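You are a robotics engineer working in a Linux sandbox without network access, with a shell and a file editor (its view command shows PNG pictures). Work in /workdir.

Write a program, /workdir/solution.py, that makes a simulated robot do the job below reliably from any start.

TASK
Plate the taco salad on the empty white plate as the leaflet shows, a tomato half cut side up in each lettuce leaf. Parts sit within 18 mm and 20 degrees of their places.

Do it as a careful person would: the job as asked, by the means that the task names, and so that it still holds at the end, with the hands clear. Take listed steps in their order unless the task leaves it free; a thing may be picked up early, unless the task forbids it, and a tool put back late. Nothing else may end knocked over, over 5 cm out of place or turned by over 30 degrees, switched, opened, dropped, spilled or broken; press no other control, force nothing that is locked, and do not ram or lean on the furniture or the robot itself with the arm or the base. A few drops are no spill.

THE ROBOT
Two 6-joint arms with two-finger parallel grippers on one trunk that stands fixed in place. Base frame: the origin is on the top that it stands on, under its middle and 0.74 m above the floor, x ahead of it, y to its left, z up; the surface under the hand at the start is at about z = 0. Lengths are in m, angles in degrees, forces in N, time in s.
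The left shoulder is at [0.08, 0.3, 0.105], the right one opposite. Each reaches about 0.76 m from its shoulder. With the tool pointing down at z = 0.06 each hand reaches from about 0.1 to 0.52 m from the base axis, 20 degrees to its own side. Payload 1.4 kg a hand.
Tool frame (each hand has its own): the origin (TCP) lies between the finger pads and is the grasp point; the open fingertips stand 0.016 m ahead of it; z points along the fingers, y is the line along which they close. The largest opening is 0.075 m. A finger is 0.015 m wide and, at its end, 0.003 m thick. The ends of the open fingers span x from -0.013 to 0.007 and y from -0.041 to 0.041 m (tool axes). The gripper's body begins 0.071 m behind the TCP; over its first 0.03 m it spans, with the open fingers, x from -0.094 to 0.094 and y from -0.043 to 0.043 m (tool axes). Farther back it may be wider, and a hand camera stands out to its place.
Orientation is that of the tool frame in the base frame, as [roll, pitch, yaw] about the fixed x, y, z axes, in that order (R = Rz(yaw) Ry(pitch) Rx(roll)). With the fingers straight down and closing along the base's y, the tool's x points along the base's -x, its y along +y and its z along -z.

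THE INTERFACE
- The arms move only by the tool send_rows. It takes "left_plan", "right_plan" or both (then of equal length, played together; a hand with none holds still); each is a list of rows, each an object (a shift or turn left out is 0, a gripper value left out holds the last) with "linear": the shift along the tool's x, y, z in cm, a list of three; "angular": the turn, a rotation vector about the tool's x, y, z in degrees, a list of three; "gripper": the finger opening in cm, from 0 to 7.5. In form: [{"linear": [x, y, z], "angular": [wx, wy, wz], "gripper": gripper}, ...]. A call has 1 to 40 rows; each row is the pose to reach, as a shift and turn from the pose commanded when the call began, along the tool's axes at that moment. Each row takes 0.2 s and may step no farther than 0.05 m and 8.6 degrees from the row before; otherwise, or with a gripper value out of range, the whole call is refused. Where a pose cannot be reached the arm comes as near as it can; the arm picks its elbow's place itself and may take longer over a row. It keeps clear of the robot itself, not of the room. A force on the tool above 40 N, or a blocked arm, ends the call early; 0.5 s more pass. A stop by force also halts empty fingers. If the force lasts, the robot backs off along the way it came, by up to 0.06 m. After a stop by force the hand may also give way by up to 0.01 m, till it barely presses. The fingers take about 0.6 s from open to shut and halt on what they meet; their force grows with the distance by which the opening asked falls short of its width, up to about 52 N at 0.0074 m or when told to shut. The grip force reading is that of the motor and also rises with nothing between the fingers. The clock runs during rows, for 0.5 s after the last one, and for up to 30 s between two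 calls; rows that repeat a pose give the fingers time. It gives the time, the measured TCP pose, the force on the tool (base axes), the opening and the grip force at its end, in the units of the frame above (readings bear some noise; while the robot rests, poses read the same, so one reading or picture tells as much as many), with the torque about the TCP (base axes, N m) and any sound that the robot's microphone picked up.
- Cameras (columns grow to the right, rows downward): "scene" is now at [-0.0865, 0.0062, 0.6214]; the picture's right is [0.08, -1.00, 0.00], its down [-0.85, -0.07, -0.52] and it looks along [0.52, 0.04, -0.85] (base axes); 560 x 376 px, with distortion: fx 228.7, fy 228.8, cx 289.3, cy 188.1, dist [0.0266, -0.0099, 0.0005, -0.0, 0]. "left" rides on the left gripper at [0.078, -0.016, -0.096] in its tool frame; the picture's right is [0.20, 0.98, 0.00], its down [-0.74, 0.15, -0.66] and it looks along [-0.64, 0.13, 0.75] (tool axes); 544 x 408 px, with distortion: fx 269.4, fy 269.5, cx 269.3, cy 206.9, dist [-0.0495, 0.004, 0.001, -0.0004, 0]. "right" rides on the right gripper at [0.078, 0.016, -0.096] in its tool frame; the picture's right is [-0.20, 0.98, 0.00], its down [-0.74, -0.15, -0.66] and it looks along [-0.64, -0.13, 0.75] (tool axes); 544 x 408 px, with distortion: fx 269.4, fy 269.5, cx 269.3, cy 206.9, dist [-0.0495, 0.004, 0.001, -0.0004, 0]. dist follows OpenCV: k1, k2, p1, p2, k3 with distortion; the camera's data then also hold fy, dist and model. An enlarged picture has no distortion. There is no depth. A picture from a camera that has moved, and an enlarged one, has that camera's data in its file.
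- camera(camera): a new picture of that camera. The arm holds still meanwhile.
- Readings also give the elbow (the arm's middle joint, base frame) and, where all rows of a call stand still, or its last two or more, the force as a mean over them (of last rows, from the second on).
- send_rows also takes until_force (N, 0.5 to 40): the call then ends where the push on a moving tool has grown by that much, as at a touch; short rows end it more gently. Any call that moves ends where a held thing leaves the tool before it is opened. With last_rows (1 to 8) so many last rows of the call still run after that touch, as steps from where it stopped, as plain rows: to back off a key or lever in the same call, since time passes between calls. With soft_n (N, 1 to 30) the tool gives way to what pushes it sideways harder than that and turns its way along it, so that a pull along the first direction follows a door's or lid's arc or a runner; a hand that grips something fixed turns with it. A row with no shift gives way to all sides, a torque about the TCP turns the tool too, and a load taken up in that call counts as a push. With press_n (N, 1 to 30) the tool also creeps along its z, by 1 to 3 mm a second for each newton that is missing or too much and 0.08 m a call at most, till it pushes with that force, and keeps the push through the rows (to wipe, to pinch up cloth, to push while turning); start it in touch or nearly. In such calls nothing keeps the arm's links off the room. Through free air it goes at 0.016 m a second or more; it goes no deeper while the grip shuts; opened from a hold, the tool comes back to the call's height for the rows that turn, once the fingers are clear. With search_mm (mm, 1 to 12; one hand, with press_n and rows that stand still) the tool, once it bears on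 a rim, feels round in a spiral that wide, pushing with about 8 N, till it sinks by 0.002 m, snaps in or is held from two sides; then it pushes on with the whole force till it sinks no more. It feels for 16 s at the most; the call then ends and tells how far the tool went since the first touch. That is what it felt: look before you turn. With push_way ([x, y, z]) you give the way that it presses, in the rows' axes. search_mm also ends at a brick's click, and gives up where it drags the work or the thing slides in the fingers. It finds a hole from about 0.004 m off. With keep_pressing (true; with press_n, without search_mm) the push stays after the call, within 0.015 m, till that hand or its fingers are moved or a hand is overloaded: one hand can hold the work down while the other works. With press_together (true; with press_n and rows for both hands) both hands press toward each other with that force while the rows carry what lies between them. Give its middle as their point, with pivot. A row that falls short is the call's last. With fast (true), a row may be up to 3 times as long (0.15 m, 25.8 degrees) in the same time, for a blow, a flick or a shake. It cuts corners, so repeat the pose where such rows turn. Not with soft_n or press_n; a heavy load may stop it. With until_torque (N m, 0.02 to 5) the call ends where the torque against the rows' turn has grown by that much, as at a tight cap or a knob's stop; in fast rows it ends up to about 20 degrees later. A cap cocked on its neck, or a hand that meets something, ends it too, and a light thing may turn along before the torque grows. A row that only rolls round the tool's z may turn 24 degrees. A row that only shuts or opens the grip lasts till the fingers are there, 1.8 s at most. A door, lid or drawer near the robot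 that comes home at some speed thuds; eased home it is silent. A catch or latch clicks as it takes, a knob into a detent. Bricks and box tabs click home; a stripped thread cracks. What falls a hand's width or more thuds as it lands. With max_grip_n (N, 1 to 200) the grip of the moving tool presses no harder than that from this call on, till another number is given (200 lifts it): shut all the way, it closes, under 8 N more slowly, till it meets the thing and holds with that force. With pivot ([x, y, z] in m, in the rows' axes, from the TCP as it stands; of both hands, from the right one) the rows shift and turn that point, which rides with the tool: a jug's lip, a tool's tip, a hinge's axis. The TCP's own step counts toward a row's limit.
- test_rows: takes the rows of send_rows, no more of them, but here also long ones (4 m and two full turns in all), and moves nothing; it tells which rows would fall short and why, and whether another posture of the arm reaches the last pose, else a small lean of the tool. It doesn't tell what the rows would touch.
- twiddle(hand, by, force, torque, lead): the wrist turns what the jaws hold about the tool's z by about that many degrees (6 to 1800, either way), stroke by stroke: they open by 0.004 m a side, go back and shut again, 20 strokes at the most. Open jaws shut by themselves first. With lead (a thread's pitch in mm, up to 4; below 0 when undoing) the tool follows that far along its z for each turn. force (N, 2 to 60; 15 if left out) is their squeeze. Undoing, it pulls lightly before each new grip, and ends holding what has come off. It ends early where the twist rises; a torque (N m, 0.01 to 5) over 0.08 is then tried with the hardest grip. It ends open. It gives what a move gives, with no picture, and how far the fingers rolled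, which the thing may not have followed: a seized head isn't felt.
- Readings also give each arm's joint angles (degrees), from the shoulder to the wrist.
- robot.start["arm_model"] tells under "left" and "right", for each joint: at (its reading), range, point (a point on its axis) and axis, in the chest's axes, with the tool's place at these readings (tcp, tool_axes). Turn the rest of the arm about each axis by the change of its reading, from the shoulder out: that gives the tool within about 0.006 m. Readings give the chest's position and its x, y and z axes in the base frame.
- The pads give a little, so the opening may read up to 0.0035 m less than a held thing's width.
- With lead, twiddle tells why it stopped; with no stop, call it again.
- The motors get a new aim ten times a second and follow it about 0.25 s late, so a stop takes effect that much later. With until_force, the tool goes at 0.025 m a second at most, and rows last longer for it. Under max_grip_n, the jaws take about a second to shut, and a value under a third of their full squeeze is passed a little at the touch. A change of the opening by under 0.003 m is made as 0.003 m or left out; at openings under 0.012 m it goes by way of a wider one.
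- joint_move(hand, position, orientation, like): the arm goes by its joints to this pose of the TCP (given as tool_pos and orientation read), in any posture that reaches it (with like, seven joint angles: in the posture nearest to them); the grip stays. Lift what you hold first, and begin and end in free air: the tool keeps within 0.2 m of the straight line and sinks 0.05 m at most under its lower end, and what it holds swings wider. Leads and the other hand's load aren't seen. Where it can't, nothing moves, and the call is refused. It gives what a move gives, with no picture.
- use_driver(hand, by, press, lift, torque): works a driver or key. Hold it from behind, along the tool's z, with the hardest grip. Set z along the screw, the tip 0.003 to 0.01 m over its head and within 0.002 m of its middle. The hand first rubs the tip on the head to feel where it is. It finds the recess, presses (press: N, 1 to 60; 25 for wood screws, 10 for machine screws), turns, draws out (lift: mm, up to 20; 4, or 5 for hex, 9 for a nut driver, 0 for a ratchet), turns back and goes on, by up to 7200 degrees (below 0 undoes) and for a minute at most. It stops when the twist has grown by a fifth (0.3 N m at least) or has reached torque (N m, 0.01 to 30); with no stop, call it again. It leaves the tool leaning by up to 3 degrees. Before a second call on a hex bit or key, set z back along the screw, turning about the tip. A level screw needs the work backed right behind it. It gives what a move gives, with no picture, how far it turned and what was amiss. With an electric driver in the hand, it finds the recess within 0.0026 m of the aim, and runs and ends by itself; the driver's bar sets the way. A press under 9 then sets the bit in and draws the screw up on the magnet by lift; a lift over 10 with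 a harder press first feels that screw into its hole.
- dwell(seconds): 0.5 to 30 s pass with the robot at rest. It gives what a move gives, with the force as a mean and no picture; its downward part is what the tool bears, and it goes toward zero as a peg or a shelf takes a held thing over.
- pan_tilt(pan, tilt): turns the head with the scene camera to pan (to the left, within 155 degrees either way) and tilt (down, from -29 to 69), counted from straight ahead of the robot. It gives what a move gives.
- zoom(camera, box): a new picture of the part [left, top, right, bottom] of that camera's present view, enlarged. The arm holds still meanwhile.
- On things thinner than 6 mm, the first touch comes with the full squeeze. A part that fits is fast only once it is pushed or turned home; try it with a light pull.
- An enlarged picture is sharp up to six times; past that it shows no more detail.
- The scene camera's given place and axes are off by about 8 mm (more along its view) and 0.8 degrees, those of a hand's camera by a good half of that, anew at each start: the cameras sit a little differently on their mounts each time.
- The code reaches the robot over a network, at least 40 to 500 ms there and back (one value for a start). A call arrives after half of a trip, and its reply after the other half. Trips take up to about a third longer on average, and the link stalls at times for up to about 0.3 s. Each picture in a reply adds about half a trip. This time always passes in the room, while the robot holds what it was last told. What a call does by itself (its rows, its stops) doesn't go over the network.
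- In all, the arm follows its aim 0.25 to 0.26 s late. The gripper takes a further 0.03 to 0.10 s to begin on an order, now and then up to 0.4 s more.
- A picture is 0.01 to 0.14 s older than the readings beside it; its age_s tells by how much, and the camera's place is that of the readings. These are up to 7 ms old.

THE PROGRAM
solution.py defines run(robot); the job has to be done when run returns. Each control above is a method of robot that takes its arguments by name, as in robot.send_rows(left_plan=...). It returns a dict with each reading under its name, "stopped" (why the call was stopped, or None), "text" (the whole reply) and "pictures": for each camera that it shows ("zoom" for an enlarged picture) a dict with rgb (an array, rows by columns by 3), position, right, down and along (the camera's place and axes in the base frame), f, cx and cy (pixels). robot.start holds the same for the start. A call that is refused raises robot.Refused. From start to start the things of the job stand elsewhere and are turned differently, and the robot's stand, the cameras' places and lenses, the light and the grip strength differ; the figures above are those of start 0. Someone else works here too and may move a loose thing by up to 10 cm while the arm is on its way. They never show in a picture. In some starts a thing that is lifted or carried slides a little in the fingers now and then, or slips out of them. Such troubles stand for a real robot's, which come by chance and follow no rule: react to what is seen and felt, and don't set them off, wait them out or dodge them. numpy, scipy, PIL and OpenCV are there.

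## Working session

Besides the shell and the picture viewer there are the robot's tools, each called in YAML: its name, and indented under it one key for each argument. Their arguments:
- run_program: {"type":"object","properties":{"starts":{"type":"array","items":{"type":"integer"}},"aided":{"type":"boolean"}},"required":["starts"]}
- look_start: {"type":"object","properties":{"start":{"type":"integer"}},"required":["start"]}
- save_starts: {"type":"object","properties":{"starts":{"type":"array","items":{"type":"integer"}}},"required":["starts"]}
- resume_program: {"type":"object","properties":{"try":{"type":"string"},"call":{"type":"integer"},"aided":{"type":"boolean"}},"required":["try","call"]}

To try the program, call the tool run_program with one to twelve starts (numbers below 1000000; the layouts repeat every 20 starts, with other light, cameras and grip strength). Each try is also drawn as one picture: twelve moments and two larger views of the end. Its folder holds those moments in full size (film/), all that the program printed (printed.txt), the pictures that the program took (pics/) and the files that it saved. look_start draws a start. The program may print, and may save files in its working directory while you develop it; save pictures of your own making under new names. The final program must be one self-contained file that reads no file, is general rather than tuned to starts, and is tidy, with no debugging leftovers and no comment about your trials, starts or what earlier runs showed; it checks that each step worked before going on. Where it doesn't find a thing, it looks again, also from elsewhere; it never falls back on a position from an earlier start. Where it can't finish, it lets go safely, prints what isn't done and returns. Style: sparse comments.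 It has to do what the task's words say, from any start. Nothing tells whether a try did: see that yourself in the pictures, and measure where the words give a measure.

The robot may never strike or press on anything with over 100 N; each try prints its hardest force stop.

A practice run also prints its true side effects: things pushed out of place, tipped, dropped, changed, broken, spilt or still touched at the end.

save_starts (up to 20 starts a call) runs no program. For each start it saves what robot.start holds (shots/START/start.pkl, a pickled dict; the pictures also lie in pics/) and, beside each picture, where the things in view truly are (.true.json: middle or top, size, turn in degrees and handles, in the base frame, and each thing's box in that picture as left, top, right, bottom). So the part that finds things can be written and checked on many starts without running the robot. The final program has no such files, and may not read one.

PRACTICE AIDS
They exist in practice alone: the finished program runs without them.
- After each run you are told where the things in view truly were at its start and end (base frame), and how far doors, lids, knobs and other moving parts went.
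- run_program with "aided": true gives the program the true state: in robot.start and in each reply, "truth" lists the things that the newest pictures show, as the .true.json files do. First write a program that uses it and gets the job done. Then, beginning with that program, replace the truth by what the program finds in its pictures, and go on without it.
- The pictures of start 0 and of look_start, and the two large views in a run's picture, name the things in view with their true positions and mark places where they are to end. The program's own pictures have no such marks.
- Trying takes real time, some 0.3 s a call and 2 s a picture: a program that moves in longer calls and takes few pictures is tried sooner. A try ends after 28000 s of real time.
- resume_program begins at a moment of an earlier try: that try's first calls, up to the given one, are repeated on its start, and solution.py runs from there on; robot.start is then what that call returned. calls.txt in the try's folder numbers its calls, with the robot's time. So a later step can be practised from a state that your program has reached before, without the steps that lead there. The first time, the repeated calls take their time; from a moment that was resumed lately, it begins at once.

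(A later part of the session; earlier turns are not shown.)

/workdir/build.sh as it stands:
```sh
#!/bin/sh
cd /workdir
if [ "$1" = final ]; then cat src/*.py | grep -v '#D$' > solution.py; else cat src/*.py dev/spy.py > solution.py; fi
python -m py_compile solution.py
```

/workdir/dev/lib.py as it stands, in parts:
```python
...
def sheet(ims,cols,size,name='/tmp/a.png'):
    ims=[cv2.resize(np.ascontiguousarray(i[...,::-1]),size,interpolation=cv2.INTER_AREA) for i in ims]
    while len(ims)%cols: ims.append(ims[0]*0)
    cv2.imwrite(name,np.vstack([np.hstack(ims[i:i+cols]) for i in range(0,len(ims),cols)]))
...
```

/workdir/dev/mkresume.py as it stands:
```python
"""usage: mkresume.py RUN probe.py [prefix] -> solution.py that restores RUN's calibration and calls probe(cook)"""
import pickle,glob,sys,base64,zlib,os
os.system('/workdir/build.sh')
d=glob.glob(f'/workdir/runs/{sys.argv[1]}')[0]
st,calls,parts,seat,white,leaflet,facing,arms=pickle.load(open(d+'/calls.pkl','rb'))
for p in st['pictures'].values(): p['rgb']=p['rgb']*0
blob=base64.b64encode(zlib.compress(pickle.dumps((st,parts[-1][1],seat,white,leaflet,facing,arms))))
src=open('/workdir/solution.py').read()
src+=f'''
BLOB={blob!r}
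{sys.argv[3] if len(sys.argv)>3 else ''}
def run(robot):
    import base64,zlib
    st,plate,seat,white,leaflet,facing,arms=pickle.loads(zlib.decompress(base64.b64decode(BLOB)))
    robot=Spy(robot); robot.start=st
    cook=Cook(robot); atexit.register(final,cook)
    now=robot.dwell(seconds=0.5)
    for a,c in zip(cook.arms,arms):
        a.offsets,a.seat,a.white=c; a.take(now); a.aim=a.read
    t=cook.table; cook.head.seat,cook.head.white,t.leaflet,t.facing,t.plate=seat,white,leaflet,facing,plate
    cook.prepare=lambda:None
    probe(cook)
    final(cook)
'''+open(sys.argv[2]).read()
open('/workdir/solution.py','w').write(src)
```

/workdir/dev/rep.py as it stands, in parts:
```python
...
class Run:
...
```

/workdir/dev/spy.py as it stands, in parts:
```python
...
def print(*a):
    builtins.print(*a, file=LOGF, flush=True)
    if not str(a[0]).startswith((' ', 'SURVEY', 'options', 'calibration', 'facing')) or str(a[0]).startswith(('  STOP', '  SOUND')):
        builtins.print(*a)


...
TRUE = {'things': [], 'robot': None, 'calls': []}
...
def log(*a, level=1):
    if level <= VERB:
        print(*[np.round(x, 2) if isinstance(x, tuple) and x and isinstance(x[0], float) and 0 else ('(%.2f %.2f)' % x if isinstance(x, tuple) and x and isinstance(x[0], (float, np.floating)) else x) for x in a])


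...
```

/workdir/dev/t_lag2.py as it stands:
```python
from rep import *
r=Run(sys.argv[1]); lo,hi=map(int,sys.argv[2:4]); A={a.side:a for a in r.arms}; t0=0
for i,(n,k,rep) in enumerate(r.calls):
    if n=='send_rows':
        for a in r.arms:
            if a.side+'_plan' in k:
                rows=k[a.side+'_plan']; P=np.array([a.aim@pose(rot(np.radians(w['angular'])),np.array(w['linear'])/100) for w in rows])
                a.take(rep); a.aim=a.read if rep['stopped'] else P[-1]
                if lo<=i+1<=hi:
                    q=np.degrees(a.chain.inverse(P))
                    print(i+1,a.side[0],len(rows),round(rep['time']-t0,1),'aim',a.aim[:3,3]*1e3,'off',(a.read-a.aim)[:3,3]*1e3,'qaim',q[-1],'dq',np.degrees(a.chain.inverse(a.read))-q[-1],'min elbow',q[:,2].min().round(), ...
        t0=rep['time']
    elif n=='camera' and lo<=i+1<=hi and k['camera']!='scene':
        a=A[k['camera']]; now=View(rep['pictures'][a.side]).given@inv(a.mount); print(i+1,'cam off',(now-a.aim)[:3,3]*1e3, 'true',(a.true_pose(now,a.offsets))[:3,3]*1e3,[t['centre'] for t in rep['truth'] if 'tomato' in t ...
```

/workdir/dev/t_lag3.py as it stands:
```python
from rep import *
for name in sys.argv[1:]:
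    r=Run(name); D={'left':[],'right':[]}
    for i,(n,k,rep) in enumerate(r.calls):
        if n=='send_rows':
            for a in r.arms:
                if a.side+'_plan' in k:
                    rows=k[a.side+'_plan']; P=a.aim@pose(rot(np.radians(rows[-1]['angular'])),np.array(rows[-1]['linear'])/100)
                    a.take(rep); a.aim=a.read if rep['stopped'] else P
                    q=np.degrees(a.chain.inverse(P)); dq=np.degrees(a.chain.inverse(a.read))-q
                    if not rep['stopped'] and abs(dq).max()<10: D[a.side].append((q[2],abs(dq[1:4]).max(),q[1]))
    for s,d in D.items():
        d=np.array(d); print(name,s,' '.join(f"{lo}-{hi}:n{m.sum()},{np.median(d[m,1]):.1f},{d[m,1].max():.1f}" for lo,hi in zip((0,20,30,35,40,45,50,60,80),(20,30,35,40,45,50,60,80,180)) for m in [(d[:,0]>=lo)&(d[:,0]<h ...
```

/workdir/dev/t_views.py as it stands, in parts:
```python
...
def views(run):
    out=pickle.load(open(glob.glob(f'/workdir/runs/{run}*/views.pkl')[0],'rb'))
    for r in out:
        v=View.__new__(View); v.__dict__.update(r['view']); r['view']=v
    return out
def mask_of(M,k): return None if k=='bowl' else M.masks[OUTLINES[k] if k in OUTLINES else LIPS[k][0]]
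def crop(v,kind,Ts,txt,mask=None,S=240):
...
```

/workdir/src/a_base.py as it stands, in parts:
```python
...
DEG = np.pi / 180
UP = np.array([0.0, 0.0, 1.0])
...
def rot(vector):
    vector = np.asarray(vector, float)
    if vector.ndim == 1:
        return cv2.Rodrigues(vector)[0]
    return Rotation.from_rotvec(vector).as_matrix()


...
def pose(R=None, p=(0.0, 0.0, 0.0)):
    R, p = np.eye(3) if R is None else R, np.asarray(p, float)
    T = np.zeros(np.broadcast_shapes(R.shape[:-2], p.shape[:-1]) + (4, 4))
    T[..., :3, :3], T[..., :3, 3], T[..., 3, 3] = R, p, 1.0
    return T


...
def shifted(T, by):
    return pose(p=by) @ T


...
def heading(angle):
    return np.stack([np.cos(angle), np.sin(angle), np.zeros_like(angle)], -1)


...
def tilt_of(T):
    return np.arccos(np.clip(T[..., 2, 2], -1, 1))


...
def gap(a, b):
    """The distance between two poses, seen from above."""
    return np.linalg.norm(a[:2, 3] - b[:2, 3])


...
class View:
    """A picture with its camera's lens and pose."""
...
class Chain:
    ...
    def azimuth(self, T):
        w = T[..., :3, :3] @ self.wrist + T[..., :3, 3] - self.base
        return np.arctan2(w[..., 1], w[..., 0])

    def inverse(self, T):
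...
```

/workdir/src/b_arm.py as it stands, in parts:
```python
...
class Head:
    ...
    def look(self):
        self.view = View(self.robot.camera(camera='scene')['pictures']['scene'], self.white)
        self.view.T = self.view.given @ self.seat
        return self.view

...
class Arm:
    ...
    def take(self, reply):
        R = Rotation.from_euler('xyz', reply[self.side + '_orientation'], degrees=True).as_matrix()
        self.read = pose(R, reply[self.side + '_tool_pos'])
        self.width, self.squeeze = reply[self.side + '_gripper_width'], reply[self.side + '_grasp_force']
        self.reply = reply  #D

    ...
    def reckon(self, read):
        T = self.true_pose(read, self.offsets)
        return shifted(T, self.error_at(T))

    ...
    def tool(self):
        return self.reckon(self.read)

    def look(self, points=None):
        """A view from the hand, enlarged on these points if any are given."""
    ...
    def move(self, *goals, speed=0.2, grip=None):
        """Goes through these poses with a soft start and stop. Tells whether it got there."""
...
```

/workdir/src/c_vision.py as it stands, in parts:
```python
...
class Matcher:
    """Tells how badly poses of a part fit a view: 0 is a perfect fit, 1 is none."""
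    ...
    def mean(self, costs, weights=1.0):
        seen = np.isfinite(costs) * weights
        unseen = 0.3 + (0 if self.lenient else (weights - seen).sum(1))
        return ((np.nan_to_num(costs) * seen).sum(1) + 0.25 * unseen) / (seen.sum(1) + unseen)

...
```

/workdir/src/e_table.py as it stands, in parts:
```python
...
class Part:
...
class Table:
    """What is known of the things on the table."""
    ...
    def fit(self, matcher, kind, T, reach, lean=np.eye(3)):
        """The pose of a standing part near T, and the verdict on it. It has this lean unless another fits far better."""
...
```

```bash
cd /workdir && cat > dev/tr.sh <<'E'
#!/bin/sh
# tr.sh RUN [before] : log lines ahead of each trouble
grep -B${2:-5} "looking again\|STOP\|too hard" /workdir/runs/$1/log.txt | grep -v "^options" | sed -e 's/  */ /g' -e 's/\[ /[/g' | cut -c1-135
E
chmod +x dev/tr.sh; head -1 runs/044_start7/log.txt; dev/tr.sh 044_start7; echo; dev/tr.sh 044_start6 4; dev/tr.sh 044_start14 2; cd dev; python t_lag3.py 044_start7 044_start6 044_start14
```

```text
calibration [(array([ 1.8, -1. ,  0.8, -2.2, -2.2, -0.6]), array([-6.6, -1. ,  4.5])), (array([-2. ,  1.3, -0.3,  4.6,  1.6, -2.7]), array([ 4.3,  0.2, -2.2]))] 12.204512018268806
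 hover leaf True (0.66 1.00) shift [-3.3 4.1 6.3] z 5.8 tilt 13 | err [-4.4 -4. 7. ] yaw -1 ttilt 10 z 0.014
 shut True 0.0429 2.6 tilt 9 opening 68 elbow 134
 in hand 0.33 [-1.1 -0.6 -0.8] [0.4 -1.4 0.7] 0.0429 | err [12.8 -3.6 32.6] yaw -2 ttilt 13 z 0.061
 rim [6, 12] 42 [-27.8 16.2 8.9]
the plate is not where it was; looking again
--
 hover leaf True (0.38 1.00) shift [-10.3 4.8 2.6] z 4.2 tilt 10 | err [-10.8 -3.6 3.4] yaw 0 ttilt 11 z 0.014
 shut True 0.0429 3.9 tilt 14 opening 68 elbow 138
 in hand 0.24 [-1.5 0.1 -0.9] [2.6 3.1 -0.3] 0.0429 | err [7.8 -5.9 11.8] yaw -0 ttilt 3 z 0.07
 rim [8, 34] 55 [-12.3 -5.5 -10.3]
 set down 4.0 tilt 28 lean 6 off [3.5 0. 1.8] elbow 52
 STOP 108 stopped in row 2 (right hand): the force on the tool passed its limit at 40 N (the readings are from after the stop); the com
the leaf did not come down; looking again
--
 shut True 0.0435 2.9 tilt 14 opening 68 elbow 138
 in hand 0.24 [-1.4 0.1 -1. ] [1.6 3. -0.7] 0.0435 | err [4.1 -10.6 5. ] yaw -0 ttilt 4 z 0.066
 rim [29, 22] 55 [-5.2 -0. -8.4]
 set down 4.3 tilt 28 lean 6 off [3.5 0. 1.8] elbow 52
 miss [-3.7 -3.1 -8.9] [-0.7 -0.7 3.7] then [-1.1 -0.6 -1.9]
 STOP 135 stopped in row 4 (right hand): the force on the tool passed its limit at 40 N (the readings are from after the stop); the com
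--
 rim [62, 62] 63 [1.7 0.4 -0.9]
 put (0.44 1.00) [-0.4 5.3 0.7] yaw -1 tilt 0 | err [-2.6 -8.6 0.2] yaw -1 ttilt 0 z 0.017
SURVEY 192 11 worst leaf 0.64 bow4/4 lea6/4 lea3/6 lea4/6
 hover tomato True (0.08 1.00) shift [-4.5 0.9 2.3] z 9.8 tilt 0 | err [-4.3 -7.8 3.2] yaw -14 ttilt 0 z 0.015
 too hard 11.7 0.0273
--
 hover tomato True (0.11 1.00) shift [-4.3 -1.4 0.8] z 8.4 tilt 0 | err [-3. -10.9 1.7] yaw -58 ttilt 0 z 0.015
 shut True 0.0282 3.7 tilt 0 opening 53 elbow 100
 in hand 1.3 [0.8 -0.4 0.8] [-0.1 0.6 0.3] 0.0282 | err [6.8 5.4 57.3] yaw -60 ttilt 14 z 0.033
 rim [1, 2] 33 [-28. -3.6 1.2]
the plate is not where it was; looking again
--
 hover tomato True (0.12 1.00) shift [-17.8 -8.5 0.7] z 8.3 tilt 0 | err [-16.3 -17.4 1.6] yaw -32 ttilt 0 z 0.015
 shut True 0.0294 2.1 tilt 0 opening 53 elbow 105
 in hand 0.85 [1. -0.5 0.9] [-0.1 0.4 0.1] 0.0294 | err [1.9 -10.9 3.9] yaw -33 ttilt 17 z 0.069
 rim [47, 47] 48 [-8.1 0.1 -2.5]
 set down 2.0 tilt 17 lean 14 off [0. 0. 0.] elbow 43
the tomato did not come down; looking again
--
 hover tomato True (0.05 1.00) shift [-7.7 -6.3 -1.8] z -0.1 tilt 0 | err [-6.4 -15.4 0.2] yaw -78 ttilt 0 z 0.008
 shut True 0.0294 2.6 tilt 20 opening 53 elbow 91
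 in hand 0.24 [1. 1.9 1.1] [0.1 0.5 0.4] 0.0294 | err [-2.6 -6.2 3.4] yaw -78 ttilt 5 z 0.092
 rim [54, 54] 53 [-3.7 -6.2 -1.3]
 set down 1.2 tilt 23 lean 0 off [0. 0. 0.] elbow 45
the tomato did not come down; looking again
--
 hover lime True (0.32 1.00) shift [-9.5 -0.5 1.7] z 9.2 tilt 0 | err [-8.9 -10.4 2.2] yaw -1 ttilt 0 z 0.019
 shut True 0.0402 5.9 tilt 10 opening 64 elbow 127
 in hand 0.2 [1.4 0.2 1.1] [0.1 0.7 -0.5] 0.0402 | err [-1.2 1.1 23.3] yaw -2 ttilt 9 z 0.084
 rim [19, 56] 36 [-9.9 -0.7 -29.8]
the plate is not where it was; looking again

SURVEY 162 11 worst sour cream 0.83 bow1/5 lea2/5 lea3/5 lea5/5
 hover tomato True (0.04 1.00) shift [-2.7 -2.8 -1.8] z 7.4 tilt 0 | err [-9.5 -3.7 0.7] yaw 4 ttilt 0 z 0.015
 shut True 0.0 33.7 tilt 10 opening 53 elbow 94
the fingers missed the tomato; looking again
 lost tomato [453.3 -174.8 15.7] (3.01 1.00)
SURVEY 181 11 worst sour cream 0.83 bow1/5 lea3/4 lea3/5 lea5/5
 hover tomato True (0.03 1.00) shift [-4.8 -2.1 -0.2] z 7.3 tilt 0 | err [-8.1 -4.9 0.6] yaw 16 ttilt 0 z 0.015
 too hard 10.2 0.0276
 too hard 10.5 0.0273
 too hard 10.6 0.0268
 shut False 0.0346 0.0 tilt 10 opening 53 elbow 89
the fingers missed the tomato; looking again
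SURVEY 200 11 worst sour cream 0.82 bow2/5 lea2/4 lea3/5 lea5/5
 hover tomato True (0.09 1.00) shift [-1.9 -3.5 0.5] z 7.9 tilt 0 | err [-5.8 -5.9 1.2] yaw 1 ttilt 0 z 0.015
 too hard 10.4 0.0265
--
 put (0.14 1.00) [1.6 -5.2 -1.3] yaw -27 tilt 0 | err [1. -3.4 -1. ] yaw -16 ttilt 0 z 0.017
SURVEY 223 11 worst sour cream 0.81 bow2/5 lea2/4 lea3/5 lea6/6 tom2/4
 hover tomato None (1.09 1.00) shift [0. 0. 0.] z 9.0 tilt 0 | err [-4.9 -0.4 2.3] yaw -73 ttilt 0 z 0.015
the tomato is not where it was; looking again
--
 put (0.07 1.00) [1.4 3.4 0.3] yaw -9 tilt 0 | err [1.3 -5.6 0.7] yaw 58 ttilt 0 z 0.017
SURVEY 273 11 worst sour cream 0.81 bow1/5 lea2/4 lea4/6 lea6/5 tom2/4 tom2/4
 hover tomato True (0.14 1.00) shift [-3.6 2.8 0.2] z 7.6 tilt 0 | err [-7.4 1.8 1. ] yaw -77 ttilt 0 z 0.015
 too hard 11.1 0.027
SURVEY 146 11 worst bowl 0.46 bow2/5 lea1/3 lea2/3 lea3/4 tom2/2
the hand did not get above the tomato; looking again
--
 refused 1.7 11
 refused 4.1 23
the hand did not get above the tomato; looking again
044_start7 left 50-60:n2,0.4,0.6 60-80:n19,0.4,1.0 80-180:n55,0.4,1.9
044_start7 right 0-20:n2,6.8,7.2 20-30:n8,3.7,4.6 30-35:n9,2.6,3.5 35-40:n6,2.5,3.4 40-45:n4,1.3,1.5 45-50:n3,2.0,2.0 50-60:n6,1.4,2.0 60-80:n12,0.6,2.7 80-180:n144,2.0,4.2
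044_start6 left 30-35:n3,1.5,3.3 35-40:n4,0.9,1.6 40-45:n4,0.4,1.0 45-50:n8,0.5,0.8 50-60:n12,0.7,1.6 60-80:n17,0.4,1.1 80-180:n99,0.4,1.6
044_start6 right 30-35:n2,1.4,1.8 35-40:n2,0.8,0.9 40-45:n1,0.2,0.2 45-50:n4,0.6,1.0 50-60:n7,0.4,0.5 60-80:n8,0.3,0.4 80-180:n59,0.3,0.7
044_start14 left 30-35:n1,0.4,0.4 45-50:n9,0.5,1.3 50-60:n16,0.4,1.3 60-80:n10,0.3,0.6 80-180:n24,0.3,0.8
044_start14 right 30-35:n3,0.3,1.3 35-40:n1,0.1,0.1 40-45:n4,0.4,1.2 45-50:n1,0.4,0.4 50-60:n2,0.4,0.4 60-80:n5,0.6,0.7 80-180:n37,0.3,1.5
```

```bash
cd /workdir/dev && cat > t_calls.py <<'E'
from rep import *
r=Run(sys.argv[1]); lo,hi=map(int,sys.argv[2:4]); t0=0
for i,(n,k,rep) in enumerate(r.calls):
    if n=='send_rows':
        for a in r.arms:
            if a.side+'_plan' in k:
                rows=k[a.side+'_plan']; P=a.aim@pose(rot(np.radians(rows[-1]['angular'])),np.array(rows[-1]['linear'])/100)
                a.take(rep); a.aim=a.read if rep['stopped'] else P
                if lo<=i+1<=hi: print(i+1,a.side[0],len(rows),f"{rep['time']-t0:.1f}s",'tool',a.tool[:3,3]*1e3,'off',(a.read-a.aim)[:3,3]*1e3,'g',round(rows[-1].get('gripper',-1)*10),f'{a.width*1e3:.1f}/{a.squeeze}','F',rep[a.side+'_contact_force'],'STOP' if rep['stopped'] else '')
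        t0=rep['time']
E
python t_calls.py 044_start6 163 170; python t_calls.py 044_start6 184 193; grep "shut\|hard" ../runs/044_start6/log.txt | cut -c1-40 | tr '\n' ';'; echo; grep "shut\|hard" ../runs/044_start14/log.txt | cut -c1-25 | tr '\n' ';'; cat t_views.py | head -30; head -30 ../runs/044_start6/calls.txt | tail -3
```

```text
163 r 21 7.7s tool [ 453.4 -173.4   94.5] off [-0.1  0.6  3.3] g -10 74.9/0.0 F [0.4, 0.7, 0.5] 
165 r 4 1.7s tool [ 449.3 -183.2   68. ] off [-0.4  0.5 -0.9] g 53 53.0/0.1 F [1.3, 0.4, 0.3] 
166 r 3 1.2s tool [ 451.3 -180.9   51.3] off [ 1.1 -0.7  2.2] g -10 53.0/0.1 F [1.4, 0.1, 0.5] 
167 r 5 1.6s tool [ 451.  -177.8   29.7] off [ 1.5 -1.6  2.4] g -10 53.0/0.0 F [0.0, 0.8, 0.1] 
168 r 1 3.8s tool [ 450.  -176.8   27.3] off [ 0.5 -0.6 -0.1] g 0 0.0/33.7 F [-0.5, 0.1, 0.3] 
169 r 1 1.0s tool [ 450.  -176.8   27.3] off [ 0.5 -0.6 -0.1] g 16 16.1/0.0 F [-1.0, 0.1, 0.0] 
170 r 6 1.8s tool [ 448.4 -180.7   73.5] off [-0.9  0.2 -3.5] g -10 16.1/0.0 F [-0.6, 0.1, 0.5] 
184 r 4 1.8s tool [ 427.4 -106.    67.3] off [-1.1  1.9 -1.5] g 53 59.5/0.1 F [-2.5, -1.2, -0.6] 
185 r 3 1.2s tool [ 428.3 -104.6   52.4] off [ 0.1 -0.1  3.4] g -10 53.6/0.0 F [0.7, -0.5, 1.1] 
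186 r 5 1.6s tool [ 428.  -101.2   29.2] off [ 0.3 -0.2  3.2] g -10 53.6/0.0 F [0.1, 0.1, 0.9] 
187 r 1 2.4s tool [ 427.6 -101.8   27.1] off [-0.1 -0.8  1.1] g 0 27.6/10.2 F [1.2, 0.7, 0.3] 
188 r 1 0.9s tool [ 427.2 -100.9   26.8] off [-0.5  0.1  0.8] g 36 35.4/0.1 F [-1.0, -0.4, -0.9] 
189 r 1 1.4s tool [ 427.5 -100.7   27.2] off [-0.2  0.3  1.2] g 0 27.3/10.5 F [-0.2, -0.1, 0.7] 
190 r 1 0.9s tool [ 427.9 -101.1   26.7] off [ 0.2 -0.1  0.7] g 35 35.6/0.0 F [0.5, -0.3, 0.8] 
191 r 1 1.2s tool [ 427.7 -101.9   26.5] off [ 0.  -0.9  0.5] g 0 26.8/10.6 F [0.7, 0.4, 0.2] 
192 r 1 0.8s tool [ 427.5 -101.    26.7] off [-0.2 -0.   0.7] g 35 34.6/0.0 F [0.1, -0.1, -0.6] 
193 r 1 1.0s tool [ 427.7 -101.2   26.7] off [ 0.  -0.2  0.7] g 44 43.7/0.1 F [-0.2, -0.9, 0.2] 
  shut True 0.0042 12.7 tilt 10 opening ;  shut True 0.0429 3.8 tilt 5 opening 68;  shut True 0.0429 4.3 tilt 7 opening 68;  shut True 0.0442 2.3 tilt 8 opening 68;  shut True 0.0 33.7 tilt 10 opening 53 ;  too hard 10.2 0.0276;  too hard 10.5 0.0273;  too hard 10.6 0.0268;  shut False 0.0346 0.0 tilt 10 opening ;  too hard 10.4 0.0265;  shut True 0.0281 2.7 tilt 10 opening 5;  shut True 0.0278 4.9 tilt 0 opening 53;  shut True 0.0278 4.5 tilt 0 opening 53;  too hard 11.1 0.027;  shut True 0.0283 3.0 tilt 0 opening 53;  shut True 0.0273 6.7 tilt 0 opening 53;  shut True 0.0434 6.9 tilt 4 opening 67;  shut True 0.0442 22.5 tilt 0 opening 6;  shut True 0.0424 6.3 tilt 14 opening 6;  shut True 0.0416 2.3 tilt 0 opening 64;  shut True 0.0426 4.7 tilt 12 opening 6;
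  shut True 0.0046 10.9 t;  shut True 0.0435 3.3 ti;  shut True 0.0444 2.3 ti;  shut True 0.0429 4.4 ti;  shut True 0.0281 5.5 ti;  shut True 0.0278 5.6 ti;  shut True 0.0273 6.8 ti;  shut True 0.0281 4.6 ti;  shut True 0.0441 6.6 ti;  shut True 0.0432 11.2 t;  shut True 0.0426 3.7 ti;  shut True 0.0412 2.9 ti;from lib import *
def views(run):
    out=pickle.load(open(glob.glob(f'/workdir/runs/{run}*/views.pkl')[0],'rb'))
    for r in out:
        v=View.__new__(View); v.__dict__.update(r['view']); r['view']=v
    return out
def mask_of(M,k): return None if k=='bowl' else M.masks[OUTLINES[k] if k in OUTLINES else LIPS[k][0]]
def crop(v,kind,Ts,txt,mask=None,S=240):
    px=v.project(Part(kind,Ts[0]).points); c=px.mean(0); r=max(np.ptp(px,axis=0).max()*0.8,10); k=S/2/r
    A=np.array([[k,0,S/2-c[0]*k],[0,k,S/2-c[1]*k]])
    im=cv2.warpAffine(np.ascontiguousarray(v.rgb),A,(S,S)); im=(255*(im/255)**.75).astype(np.uint8)
    if mask is not None:
        m=cv2.warpAffine(mask.astype(np.uint8)*255,A,(S,S))>127
        cv2.drawContours(im,cv2.findContours(m.astype(np.uint8),cv2.RETR_LIST,cv2.CHAIN_APPROX_NONE)[0],-1,(255,255,0),1)
    for T,col in zip(Ts,[(255,0,255),(0,255,255)]):
        sh=RIM if kind=='bowl' else POT_LIPS[0] if kind in LIPS else SHAPES[kind]
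        p=(v.project(apply(T,sh))@A[:,:2].T+A[:,2]).astype(np.int32)
        cv2.polylines(im,[p if kind=='bowl' else cv2.convexHull(p)],True,col,1)
    cv2.putText(im,txt,(2,12),0,.45,(255,255,255),1); return im
if __name__=='__main__':
    V=views(sys.argv[1]); ims=[]
    for i,r in enumerate(V):
        if (r['label'] in sys.argv[2].split(',') or str(i) in sys.argv[2].split(',')) and (len(sys.argv)<4 or r['kind'][:4] in sys.argv[3]):
            M=Matcher(r['view'],r['T'][:3,3])
            ims.append(crop(r['view'],r['kind'],[r['T'],r['before']],f"{i} {r['label']} n{r['n']} {r['side'][0]}",mask_of(M,r['kind'])))
    sheet(ims[:24],6,(240,240))
28 58.4 s camera
29 58.7 s zoom
30 58.9 s zoom
```

```bash
cd /workdir/dev && python t_lag2.py 044_start7 84 112 | cut -c1-200; python - <<'E'
from t_views import *
V=views('044_start6'); r=[r for r in V if r['label']=='hover' and 223<r['n']<230][0]; M=Matcher(r['view'],r['T'][:3,3])
sheet([r['view'].rgb,crop(r['view'],r['kind'],[r['T']],'',mask_of(M,'tomato'),400)],2,(400,400))
E
```

```text
84 r 1 2.8 aim [ 192.5 -150.9   33.3] off [-0.3 -0.4  0.4] qaim [ 53.1 -12.1 135.5  55.9  80.8 -81.7] dq [ 0.1 -0.3  0.1  0.   0.1  0.2] min elbow 136.0 F [1.2, 1.1, 1.2]
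85 r 16 4.5 aim [431.9  70.1 112.2] off [6.4 1.2 9.9] qaim [ 39.8  53.4  31.3  75.3  63.3 -46.1] dq [-0.3  0.4 -2.6  0.3  0.  -0.2] min elbow 31.0 F [0.8, 0.4, 0.0]
86 cam off [9.9 5.9 6.6] true [446.3  48.  103.6] []
87 r 15 5.0 aim [ 191.8 -151.9   78.4] off [0.6 2.6 1.6] qaim [ 53.2 -15.2 127.2  67.1  80.9 -81.5] dq [ 0.1  0.3 -0.6 -0.1 -0.2  0.8] min elbow 38.0 F [0.1, 1.0, 0.4]
88 r 3 1.6 aim [ 191.8 -151.9   79.9] off [-0.4  1.8  0.2] qaim [ 53.2 -15.2 126.9  67.4  80.9 -81.5] dq [ 0.2  0.1 -0.2 -0.2 -0.2  0.6] min elbow 127.0 F [1.7, 0.2, 1.0]
89 r 4 1.8 aim [ 192.1 -151.5   48.7] off [-0.5  0.8  0.4] qaim [ 53.2 -13.6 133.   59.7  80.9 -81.5] dq [ 0.1 -0.2  0.  -0.1 -0.2  0.4] min elbow 128.0 F [-0.3, 1.3, -0.1]
90 r 4 1.9 aim [ 192.7 -152.1   34.3] off [-0.7  1.   0.5] qaim [ 53.  -12.5 135.6  56.1  80.9 -81.7] dq [ 0.2 -0.2  0.  -0.1 -0.2  0.2] min elbow 133.0 F [-1.1, -0.8, -0.4]
91 r 1 1.4 aim [ 192.7 -152.1   34.3] off [0.2 0.1 0.5] qaim [ 53.  -12.5 135.6  56.1  80.9 -81.7] dq [-0.2 -0.2  0.  -0.  -0.2 -0.1] min elbow 136.0 F [-0.2, 0.7, 0.4]
92 r 6 2.2 aim [ 196.4 -153.3   84.5] off [ 0.9  0.7 -1.5] qaim [ 51.8 -15.2 125.8  68.4  80.8 -82.7] dq [-0.2  0.6 -0.1 -0.1 -0.1 -0.2] min elbow 126.0 F [-0.9, 0.4, -0.8]
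93 r 26 6.3 aim [ -23.7 -581.8  153.5] off [ 0.3  3.  -0.1] qaim [-99.    1.3  96.6  76.5  88.4 -78.3] dq [-0.1 -0.6  0.6  0.1 -0.   0. ] min elbow 97.0 F [0.8, 1.1, -0.5]
99 r 26 11.8 aim [ 202.4 -152.9   88.5] off [-0.3  1.2  2.1] qaim [ 52.1 -15.1 125.   68.6  82.6 -83.8] dq [ 0.3 -0.1 -0.4  0.2  0.1  0.7] min elbow 100.0 F [0.4, 0.0, 0.7]
101 r 4 3.3 aim [ 202.5 -157.6   71.6] off [ 0.1 -0.9  2. ] qaim [ 44.4 -19.8 132.   63.4  74.5 -93. ] dq [-0.1 -0.4 -0.2  0.4  0.2  0.1] min elbow 126.0 F [0.2, 0.2, -0.1]
102 r 4 1.9 aim [ 198.7 -153.9   52.3] off [1.  0.4 1.4] qaim [ 45.9 -19.  136.   58.2  74.5 -91.5] dq [-0.1  0.  -0.3  0.2  0.   0. ] min elbow 133.0 F [2.0, 0.1, 0.3]
103 r 5 2.6 aim [ 193.8 -150.7   31.5] off [0.6 0.8 0.9] qaim [ 47.6 -17.9 140.1  52.5  74.5 -89.8] dq [-0.1  0.3 -0.4  0.3 -0.1 -0.2] min elbow 136.0 F [-0.5, -0.9, 0.0]
104 r 1 2.6 aim [ 193.8 -150.7   31.5] off [0.5 0.9 0.9] qaim [ 47.6 -17.9 140.1  52.5  74.5 -89.8] dq [ 0.1  0.3 -0.4  0.2  0.1  0.3] min elbow 140.0 F [-0.7, -0.1, 0.5]
105 r 16 4.3 aim [427.9  71.  112. ] off [3.7 1.2 5.6] qaim [ 40.1  52.2  33.6  74.3  63.3 -45.8] dq [-0.1 -0.3 -0.5 -0.5  0.2  0. ] min elbow 34.0 F [-4.9, -3.3, -2.4]
106 cam off [-0.3 -2.3 -6.8] true [431.6  40.9  91.6] []
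107 r 3 2.5 aim [434.6  71.2 101.7] off [26.2 22.8 25. ] qaim [ 39.6  63.   14.5  84.6  63.  -46.6] dq [  0.1  -5.5   7.9 -13.1   0.2   0.2] min elbow 14.0 F [-5.2, -3.9, -2.1]
108 r 4 1.3 aim [455.5  92.3  66.5] off [0. 0. 0.] qaim [ 39.6  57.8  33.1  71.2  63.  -46.6] dq [ 0.2  2.3 -3.2 -3.5 -0.1  0.7] min elbow 22.0 F [-24.0, -18.5, -8.1]
109 r 16 4.9 aim [ 194.8 -149.9   80.1] off [-3.  -0.6  6.5] qaim [ 47.6 -20.2 130.2  64.7  74.6 -89.6] dq [ 0.1  0.7 -2.   2.7 -0.5  0.4] min elbow 14.0 F [2.3, 0.7, 1.4]
110 r 3 1.6 aim [ 194.7 -150.    87. ] off [-1.2  0.4  5.8] qaim [ 47.6 -20.4 128.8  66.3  74.6 -89.6] dq [-0.1  0.8 -1.9  2.1 -0.5 -0.1] min elbow 129.0 F [0.2, -0.5, -0.6]
111 r 4 1.8 aim [ 195.1 -149.6   48.2] off [-3.5 -3.1  2.7] qaim [ 47.6 -18.6 136.6  56.8  74.6 -89.6] dq [-0.3  0.4 -1.   2.4 -0.5 -0.4] min elbow 130.0 F [0.1, 0.1, 0.1]
112 r 5 2.1 aim [ 199.  -146.3   31.1] off [-5.3 -4.7  2.6] qaim [ 47.4 -16.1 139.   51.9  74.6 -89.8] dq [-0.2 -0.1 -0.7  2.7 -0.5 -0.4] min elbow 137.0 F [-0.5, 0.1, 0.4]
```

View /tmp/a.png

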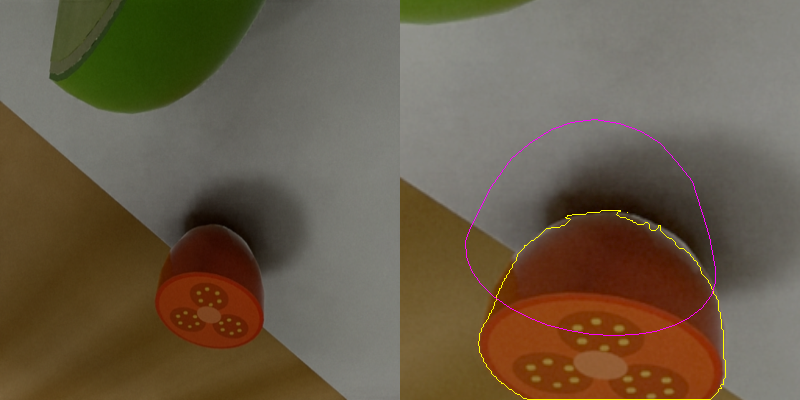

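```bash
cd /workdir && cat > dev/probes/sway.py <<'E'
def probe(cook):
    arm = cook.arms[1]; robot = cook.robot
    def series(label, n=8):
        a, b = [], []
        for _ in range(n):
            arm.look(); t = max((t for t in TRUE['things'] if 'leaf' in t['name'] and 'let' not in t['name'][-4:]), key=lambda t: t['centre'][2])
            a.append((arm.read - arm.aim)[2, 3] * 1e3); b.append((t['centre'][2] - arm.tool[2, 3]) * 1e3)
        print('S', label, 'q', np.degrees(arm.chain.inverse(arm.aim)).round(), 'enc z', np.round(a), 'true-reck z', np.round(b))
    series('as is', 14)
    T = arm.reckon(arm.aim); way = heading(arm.chain.azimuth(T))
    for back in (0.015, 0.03, 0.05, 0.08, 0.03, 0.0):
        arm.move(shifted(T, -back * way), speed=0.1); series(back)
    arm.move(shifted(T, -0.08 * way), speed=0.1); arm.move(T, speed=0.03); series('slow')
    for back in (0.0, 0.015):
        arm.move(shifted(T, -back * way - 0.03 * UP), speed=0.05); series(('low', back))
E
python dev/mkresume.py 044_start7 dev/probes/sway.py; cd dev; cat > t_refit.py <<'E'
from rep import *
import lib
r=Run(sys.argv[1]); V=views(sys.argv[1]); lo,hi=map(int,sys.argv[2:4])
for v in V:
    if v['label']=='hover' and lo<=v['n']<=hi:
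        n,plate,parts=[p for p in r.parts if p[0]<v['n']][-1]; t=Table(None); t.plate=plate; t.parts=[Part(*p) for p in parts]
        p=min((p for p in t.parts if p.kind==v['kind']),key=lambda p:gap(p.T,v['before']))
        for _ in range(4):
            p.T=v['before']; M=Matcher(v['view'],p.T[:3,3]); T,verdict=t.fit(M,p.kind,p.T,.012)
            print(v['n'],round(verdict,2),(T-p.T)[:3,3]*1e3,round(tilt_of(T)/DEG),t.gain,M.hidden.mean())
E
python t_refit.py 044_start6 223 230
```

```text
225 0.9 [ 13.4 -13.6   0.4] 25 (0.07788278527170528, 0.4292612804397234) 0.026909971305595408
225 0.89 [ 13.3 -13.4   0.6] 22 (0.07124236493277963, 0.3925042256084524) 0.026909971305595408
225 0.57 [ 8.  -7.3  4.1] 67 (0.10988193806224517, 1.1628151356195828) 0.026909971305595408
225 0.89 [ 13.2 -13.4   0.6] 23 (0.07808464103412971, 0.40069216982410705) 0.026909971305595408
```

resume_program:
  try: "044_start7"
  call: 85
  aided: true

```text
start 7: the program ran to its end; ended at 289 s after 98 calls; force stops 0; side effects: taco leaf0 is still touched; picture: runs/045_start7/film.png
truly, at the start (base frame, m): serving plate middle [0.341, 0.055, 0.012], turned -85.0 degrees; filled tortilla bowl middle [0.444, 0.404, 0.034], turned 55.0 degrees; salsa pot middle [0.171, 0.352, 0.015], turned -179.0 degrees; sour cream pot middle [0.246, 0.298, 0.022], turned 31.0 degrees; lettuce leaf middle [0.201, -0.167, 0.014], turned 138.0 degrees; vine tomato half middle [0.488, -0.364, 0.008], turned 77.0 degrees; lettuce leaf middle [0.312, -0.183, 0.018], turned 140.0 degrees; vine tomato half middle [0.378, -0.326, 0.015], turned 93.0 degrees; lettuce leaf middle [0.474, -0.245, 0.018], turned -156.0 degrees; vine tomato half middle [0.367, -0.273, 0.015], turned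 -90.0 degrees; lime wedge middle [0.313, -0.303, 0.019], turned -90.0 degrees; lime wedge middle [0.258, -0.303, 0.019], turned -84.0 degrees; prep board middle [0.36, 0.329, 0.004], turned -91.0 degrees; prep board middle [0.351, -0.243, 0.004], turned -90.0 degrees; checked tea towel middle [0.367, 0.585, 0.024], its own corners [[0.404, 0.534, 0.001], [0.246, 0.602, 0.001], [0.293, 0.518, 0.001], [0.553, 0.649, 0.001]], 17% lying open; plating leaflet middle [0.627, 0.04, 0.133], turned -93.0 degrees
truly, at the end (base frame, m): serving plate middle [0.341, 0.055, 0.012], turned -85.0 degrees; filled tortilla bowl middle [0.34, 0.059, 0.033], turned -89.0 degrees; salsa pot middle [0.171, 0.352, 0.015], turned -179.0 degrees; sour cream pot middle [0.246, 0.298, 0.022], turned 31.0 degrees; lettuce leaf middle [0.425, 0.052, 0.052], turned 92.0 degrees; lettuce leaf middle [0.378, -0.025, 0.017], turned 23.0 degrees; plating leaflet middle [0.627, 0.04, 0.133], turned -93.0 degrees; prep board middle [0.36, 0.329, 0.004], turned -91.0 degrees; prep board middle [0.351, -0.243, 0.004], turned -90.0 degrees; checked tea towel middle [0.367, 0.585, 0.024], its own corners [[0.404, 0.534, 0.001], [0.246, 0.602, 0.001], [0.293, 0.518, 0.001], [0.553, 0.649, 0.001]], 17% lying open
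S as is q [ 40.  54.  30.  74.  63. -46.] enc z [2. 2. 2. 2. 2. 2. 2. 2. 2. 2. 2. 2. 2. 2.] true-reck z [-17. -17. -17. -17. -17. -17. -17. -17. -17. -16. -16. -16. -16. -16.]
S 0.015 q [ 40.  46.  45.  67.  63. -46.] enc z [-5. -5. -5. -5. -5. -5. -5. -5.] true-reck z [ -1. -14. -14. -14. -14. -14. -14. -14.]
S 0.03 q [ 40.  40.  54.  63.  63. -46.] enc z [-6. -6. -6. -6. -6. -6. -6. -6.] true-reck z [-14. -14. -14. -14. -14. -14. -14. -14.]
S 0.05 q [ 40.  34.  64.  59.  63. -46.] enc z [-7. -7. -7. -7. -7. -7. -7. -7.] true-reck z [-14. -14. -14. -14. -14. -14. -14. -14.]
S 0.08 q [ 40.  26.  76.  54.  63. -46.] enc z [-5. -5. -5. -5. -5. -5. -5. -5.] true-reck z [-13. -13. -13. -13. -13. -13. -13. -13.]
S 0.03 q [ 40.  40.  54.  63.  63. -46.] enc z [-3. -3. -3. -3. -3. -3. -3. -3.] true-reck z [-13. -13. -13. -13. -13. -13. -13. -13.]
S 0.0 q [ 40.  52.  33.  72.  63. -46.] enc z [-9. -5. -5. -5. -5. -5. -5. -5.] true-reck z [-20. -15. -15. -15. -15. -15. -15. -15.]
S slow q [ 40.  52.  33.  72.  63. -46.] enc z [-6. -6. -6. -6. -6. -6. -6. -6.] true-reck z [-15. -15. -15. -15. -15. -15. -15. -15.]
S ('low', 0.0) q [ 40.  50.  44.  63.  63. -46.] enc z [-6. -6. -6. -6. -6. -6. -6. -6.] true-reck z [-14. -14. -14. -14. -14. -14. -14. -14.]
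S ('low', 0.015) q [ 40.  44.  54.  59.  63. -46.] enc z [-9. -9. -9. -9. -9. -9. -9. -8.] true-reck z [-14. -14. -14. -14. -13. -13. -13. -13.]
FINAL tries {} cpu 3
SCORE bow4/1 lea8/2t14 lea101/-66t14 lea5/1 tom? tom? tom? sou280 sal274 lim? lim?
```

```bash
cd /workdir/dev && cat > t_lag.py <<'E'
from rep import *
for name in sys.argv[1:]:
    r=Run(name); A={a.side:a for a in r.arms}; out=[]; tot=0
    for i,(n,k,rep) in enumerate(r.calls):
        if 'left_tool_pos' in rep:
            for a in r.arms: a.take(rep)
        if n in('camera','zoom') and k['camera']!='scene':
            a=A[k['camera']]; v=View(list(rep['pictures'].values())[0]); d=np.linalg.norm((v.given-a.read@a.mount)[:3,3])*1e3; tot+=1
            if d>1: out.append(f'{i+1}{a.side[0]}:{d:.0f}')
    print(name,tot,' '.join(out))
E
python t_lag.py 044_start6 044_start7 044_start14; sed -n '/SURVEY 200/,/SURVEY 25/p' ../runs/044_start6/log.txt | sed -e 's/  */ /g' | cut -c1-140
```

```text
044_start6 53 6l:2 12l:1 49l:2 56l:2 76l:2 83l:2 90l:2 116l:2 123l:1 225l:1 254l:2 260l:1 268l:2 298l:2 319l:1 342l:2 363l:2 402l:1 409l:1 417l:1
044_start7 60 6l:3 10l:1 36l:3 86r:7 106r:9 122r:1 128r:5 136r:3 144l:2 209r:1 223r:9 243r:4 266r:1 274r:2 282r:2 288r:2 304r:2 317r:2 324l:2 330l:2 337l:3 352l:2 359l:3 371r:4 396r:1 422l:3 429l:2 437l:3
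044_start14 45 6l:2 17r:2 37l:2 43l:1 50l:2 89l:3 97l:3 105l:2 111l:2 118l:2 133l:3 140l:2 173r:1 180r:2 187r:2 220l:3 226l:1 241l:2 247l:2 254l:1 274l:1 281l:2 287l:3 294l:3 301l:1 309l:1 316l:2
SURVEY 200 11 worst sour cream 0.82 bow2/5 lea2/4 lea3/5 lea5/5
options [(2.0, -68, 'r', False), (2.3, -68, 'l', False)]
 hover tomato True (0.09 1.00) shift [-1.9 -3.5 0.5] z 7.9 tilt 0 | err [-5.8 -5.9 1.2] yaw 1 ttilt 0 z 0.015
 too hard 10.4 0.0265
 shut True 0.0281 2.7 tilt 10 opening 53 elbow 63
 in hand 0.28 [ 0.4 -0.7 0.5] [-0.1 0.5 0. ] 0.0281 | err [-4.3 -2.9 0.3] yaw 2 ttilt 14 z 0.047
 rim [37, 37] 42 [4.1 1. 1.2]
 set down 0.9 tilt 5 lean 14 off [0. 0. 0.] elbow 47
 rim [62, 62] 62 [-0.7 1. 0.5]
 put (0.14 1.00) [ 1.6 -5.2 -1.3] yaw -27 tilt 0 | err [ 1. -3.4 -1. ] yaw -16 ttilt 0 z 0.017
SURVEY 223 11 worst sour cream 0.81 bow2/5 lea2/4 lea3/5 lea6/6 tom2/4
options [(8.9, 0, 'l', False), (9.7, 68, 'l', False)]
 hover tomato None (1.09 1.00) shift [0. 0. 0.] z 9.0 tilt 0 | err [-4.9 -0.4 2.3] yaw -73 ttilt 0 z 0.015
the tomato is not where it was; looking again
SURVEY 231 11 worst sour cream 0.85 bow2/5 lea2/4 lea3/6 lea6/5 tom2/4
options [(9.9, 68, 'r', True), (9.9, 68, 'r', True)]
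 hover tomato True (0.06 1.00) shift [-2.1 -5.1 -0.6] z 7.8 tilt 0 | err [-8.1 -5.2 1.1] yaw 66 ttilt 0 z 0.015
 shut True 0.0278 4.9 tilt 0 opening 53 elbow 66
 in hand 0.8 [0.7 0.8 0.9] [0. 0.4 0.3] 0.0278 | err [-2.6 1. 2.8] yaw 65 ttilt 1 z 0.045
 rim [28, 29] 28 [ 3.4 -5.5 -0.4]
 set down 0.0 tilt 0 lean 0 off [0. 0. 0.] elbow 114
 rim [30, 30] 30 [ 0. -0.2 -0.6]
 put (0.10 1.00) [0.5 1.3 1.2] yaw -58 tilt 0 | err [ 0.6 -4.1 1.6] yaw 66 ttilt 0 z 0.008
SURVEY 252 11 worst sour cream 0.85 bow2/5 lea2/4 lea3/5 lea6/6 tom2/4
```

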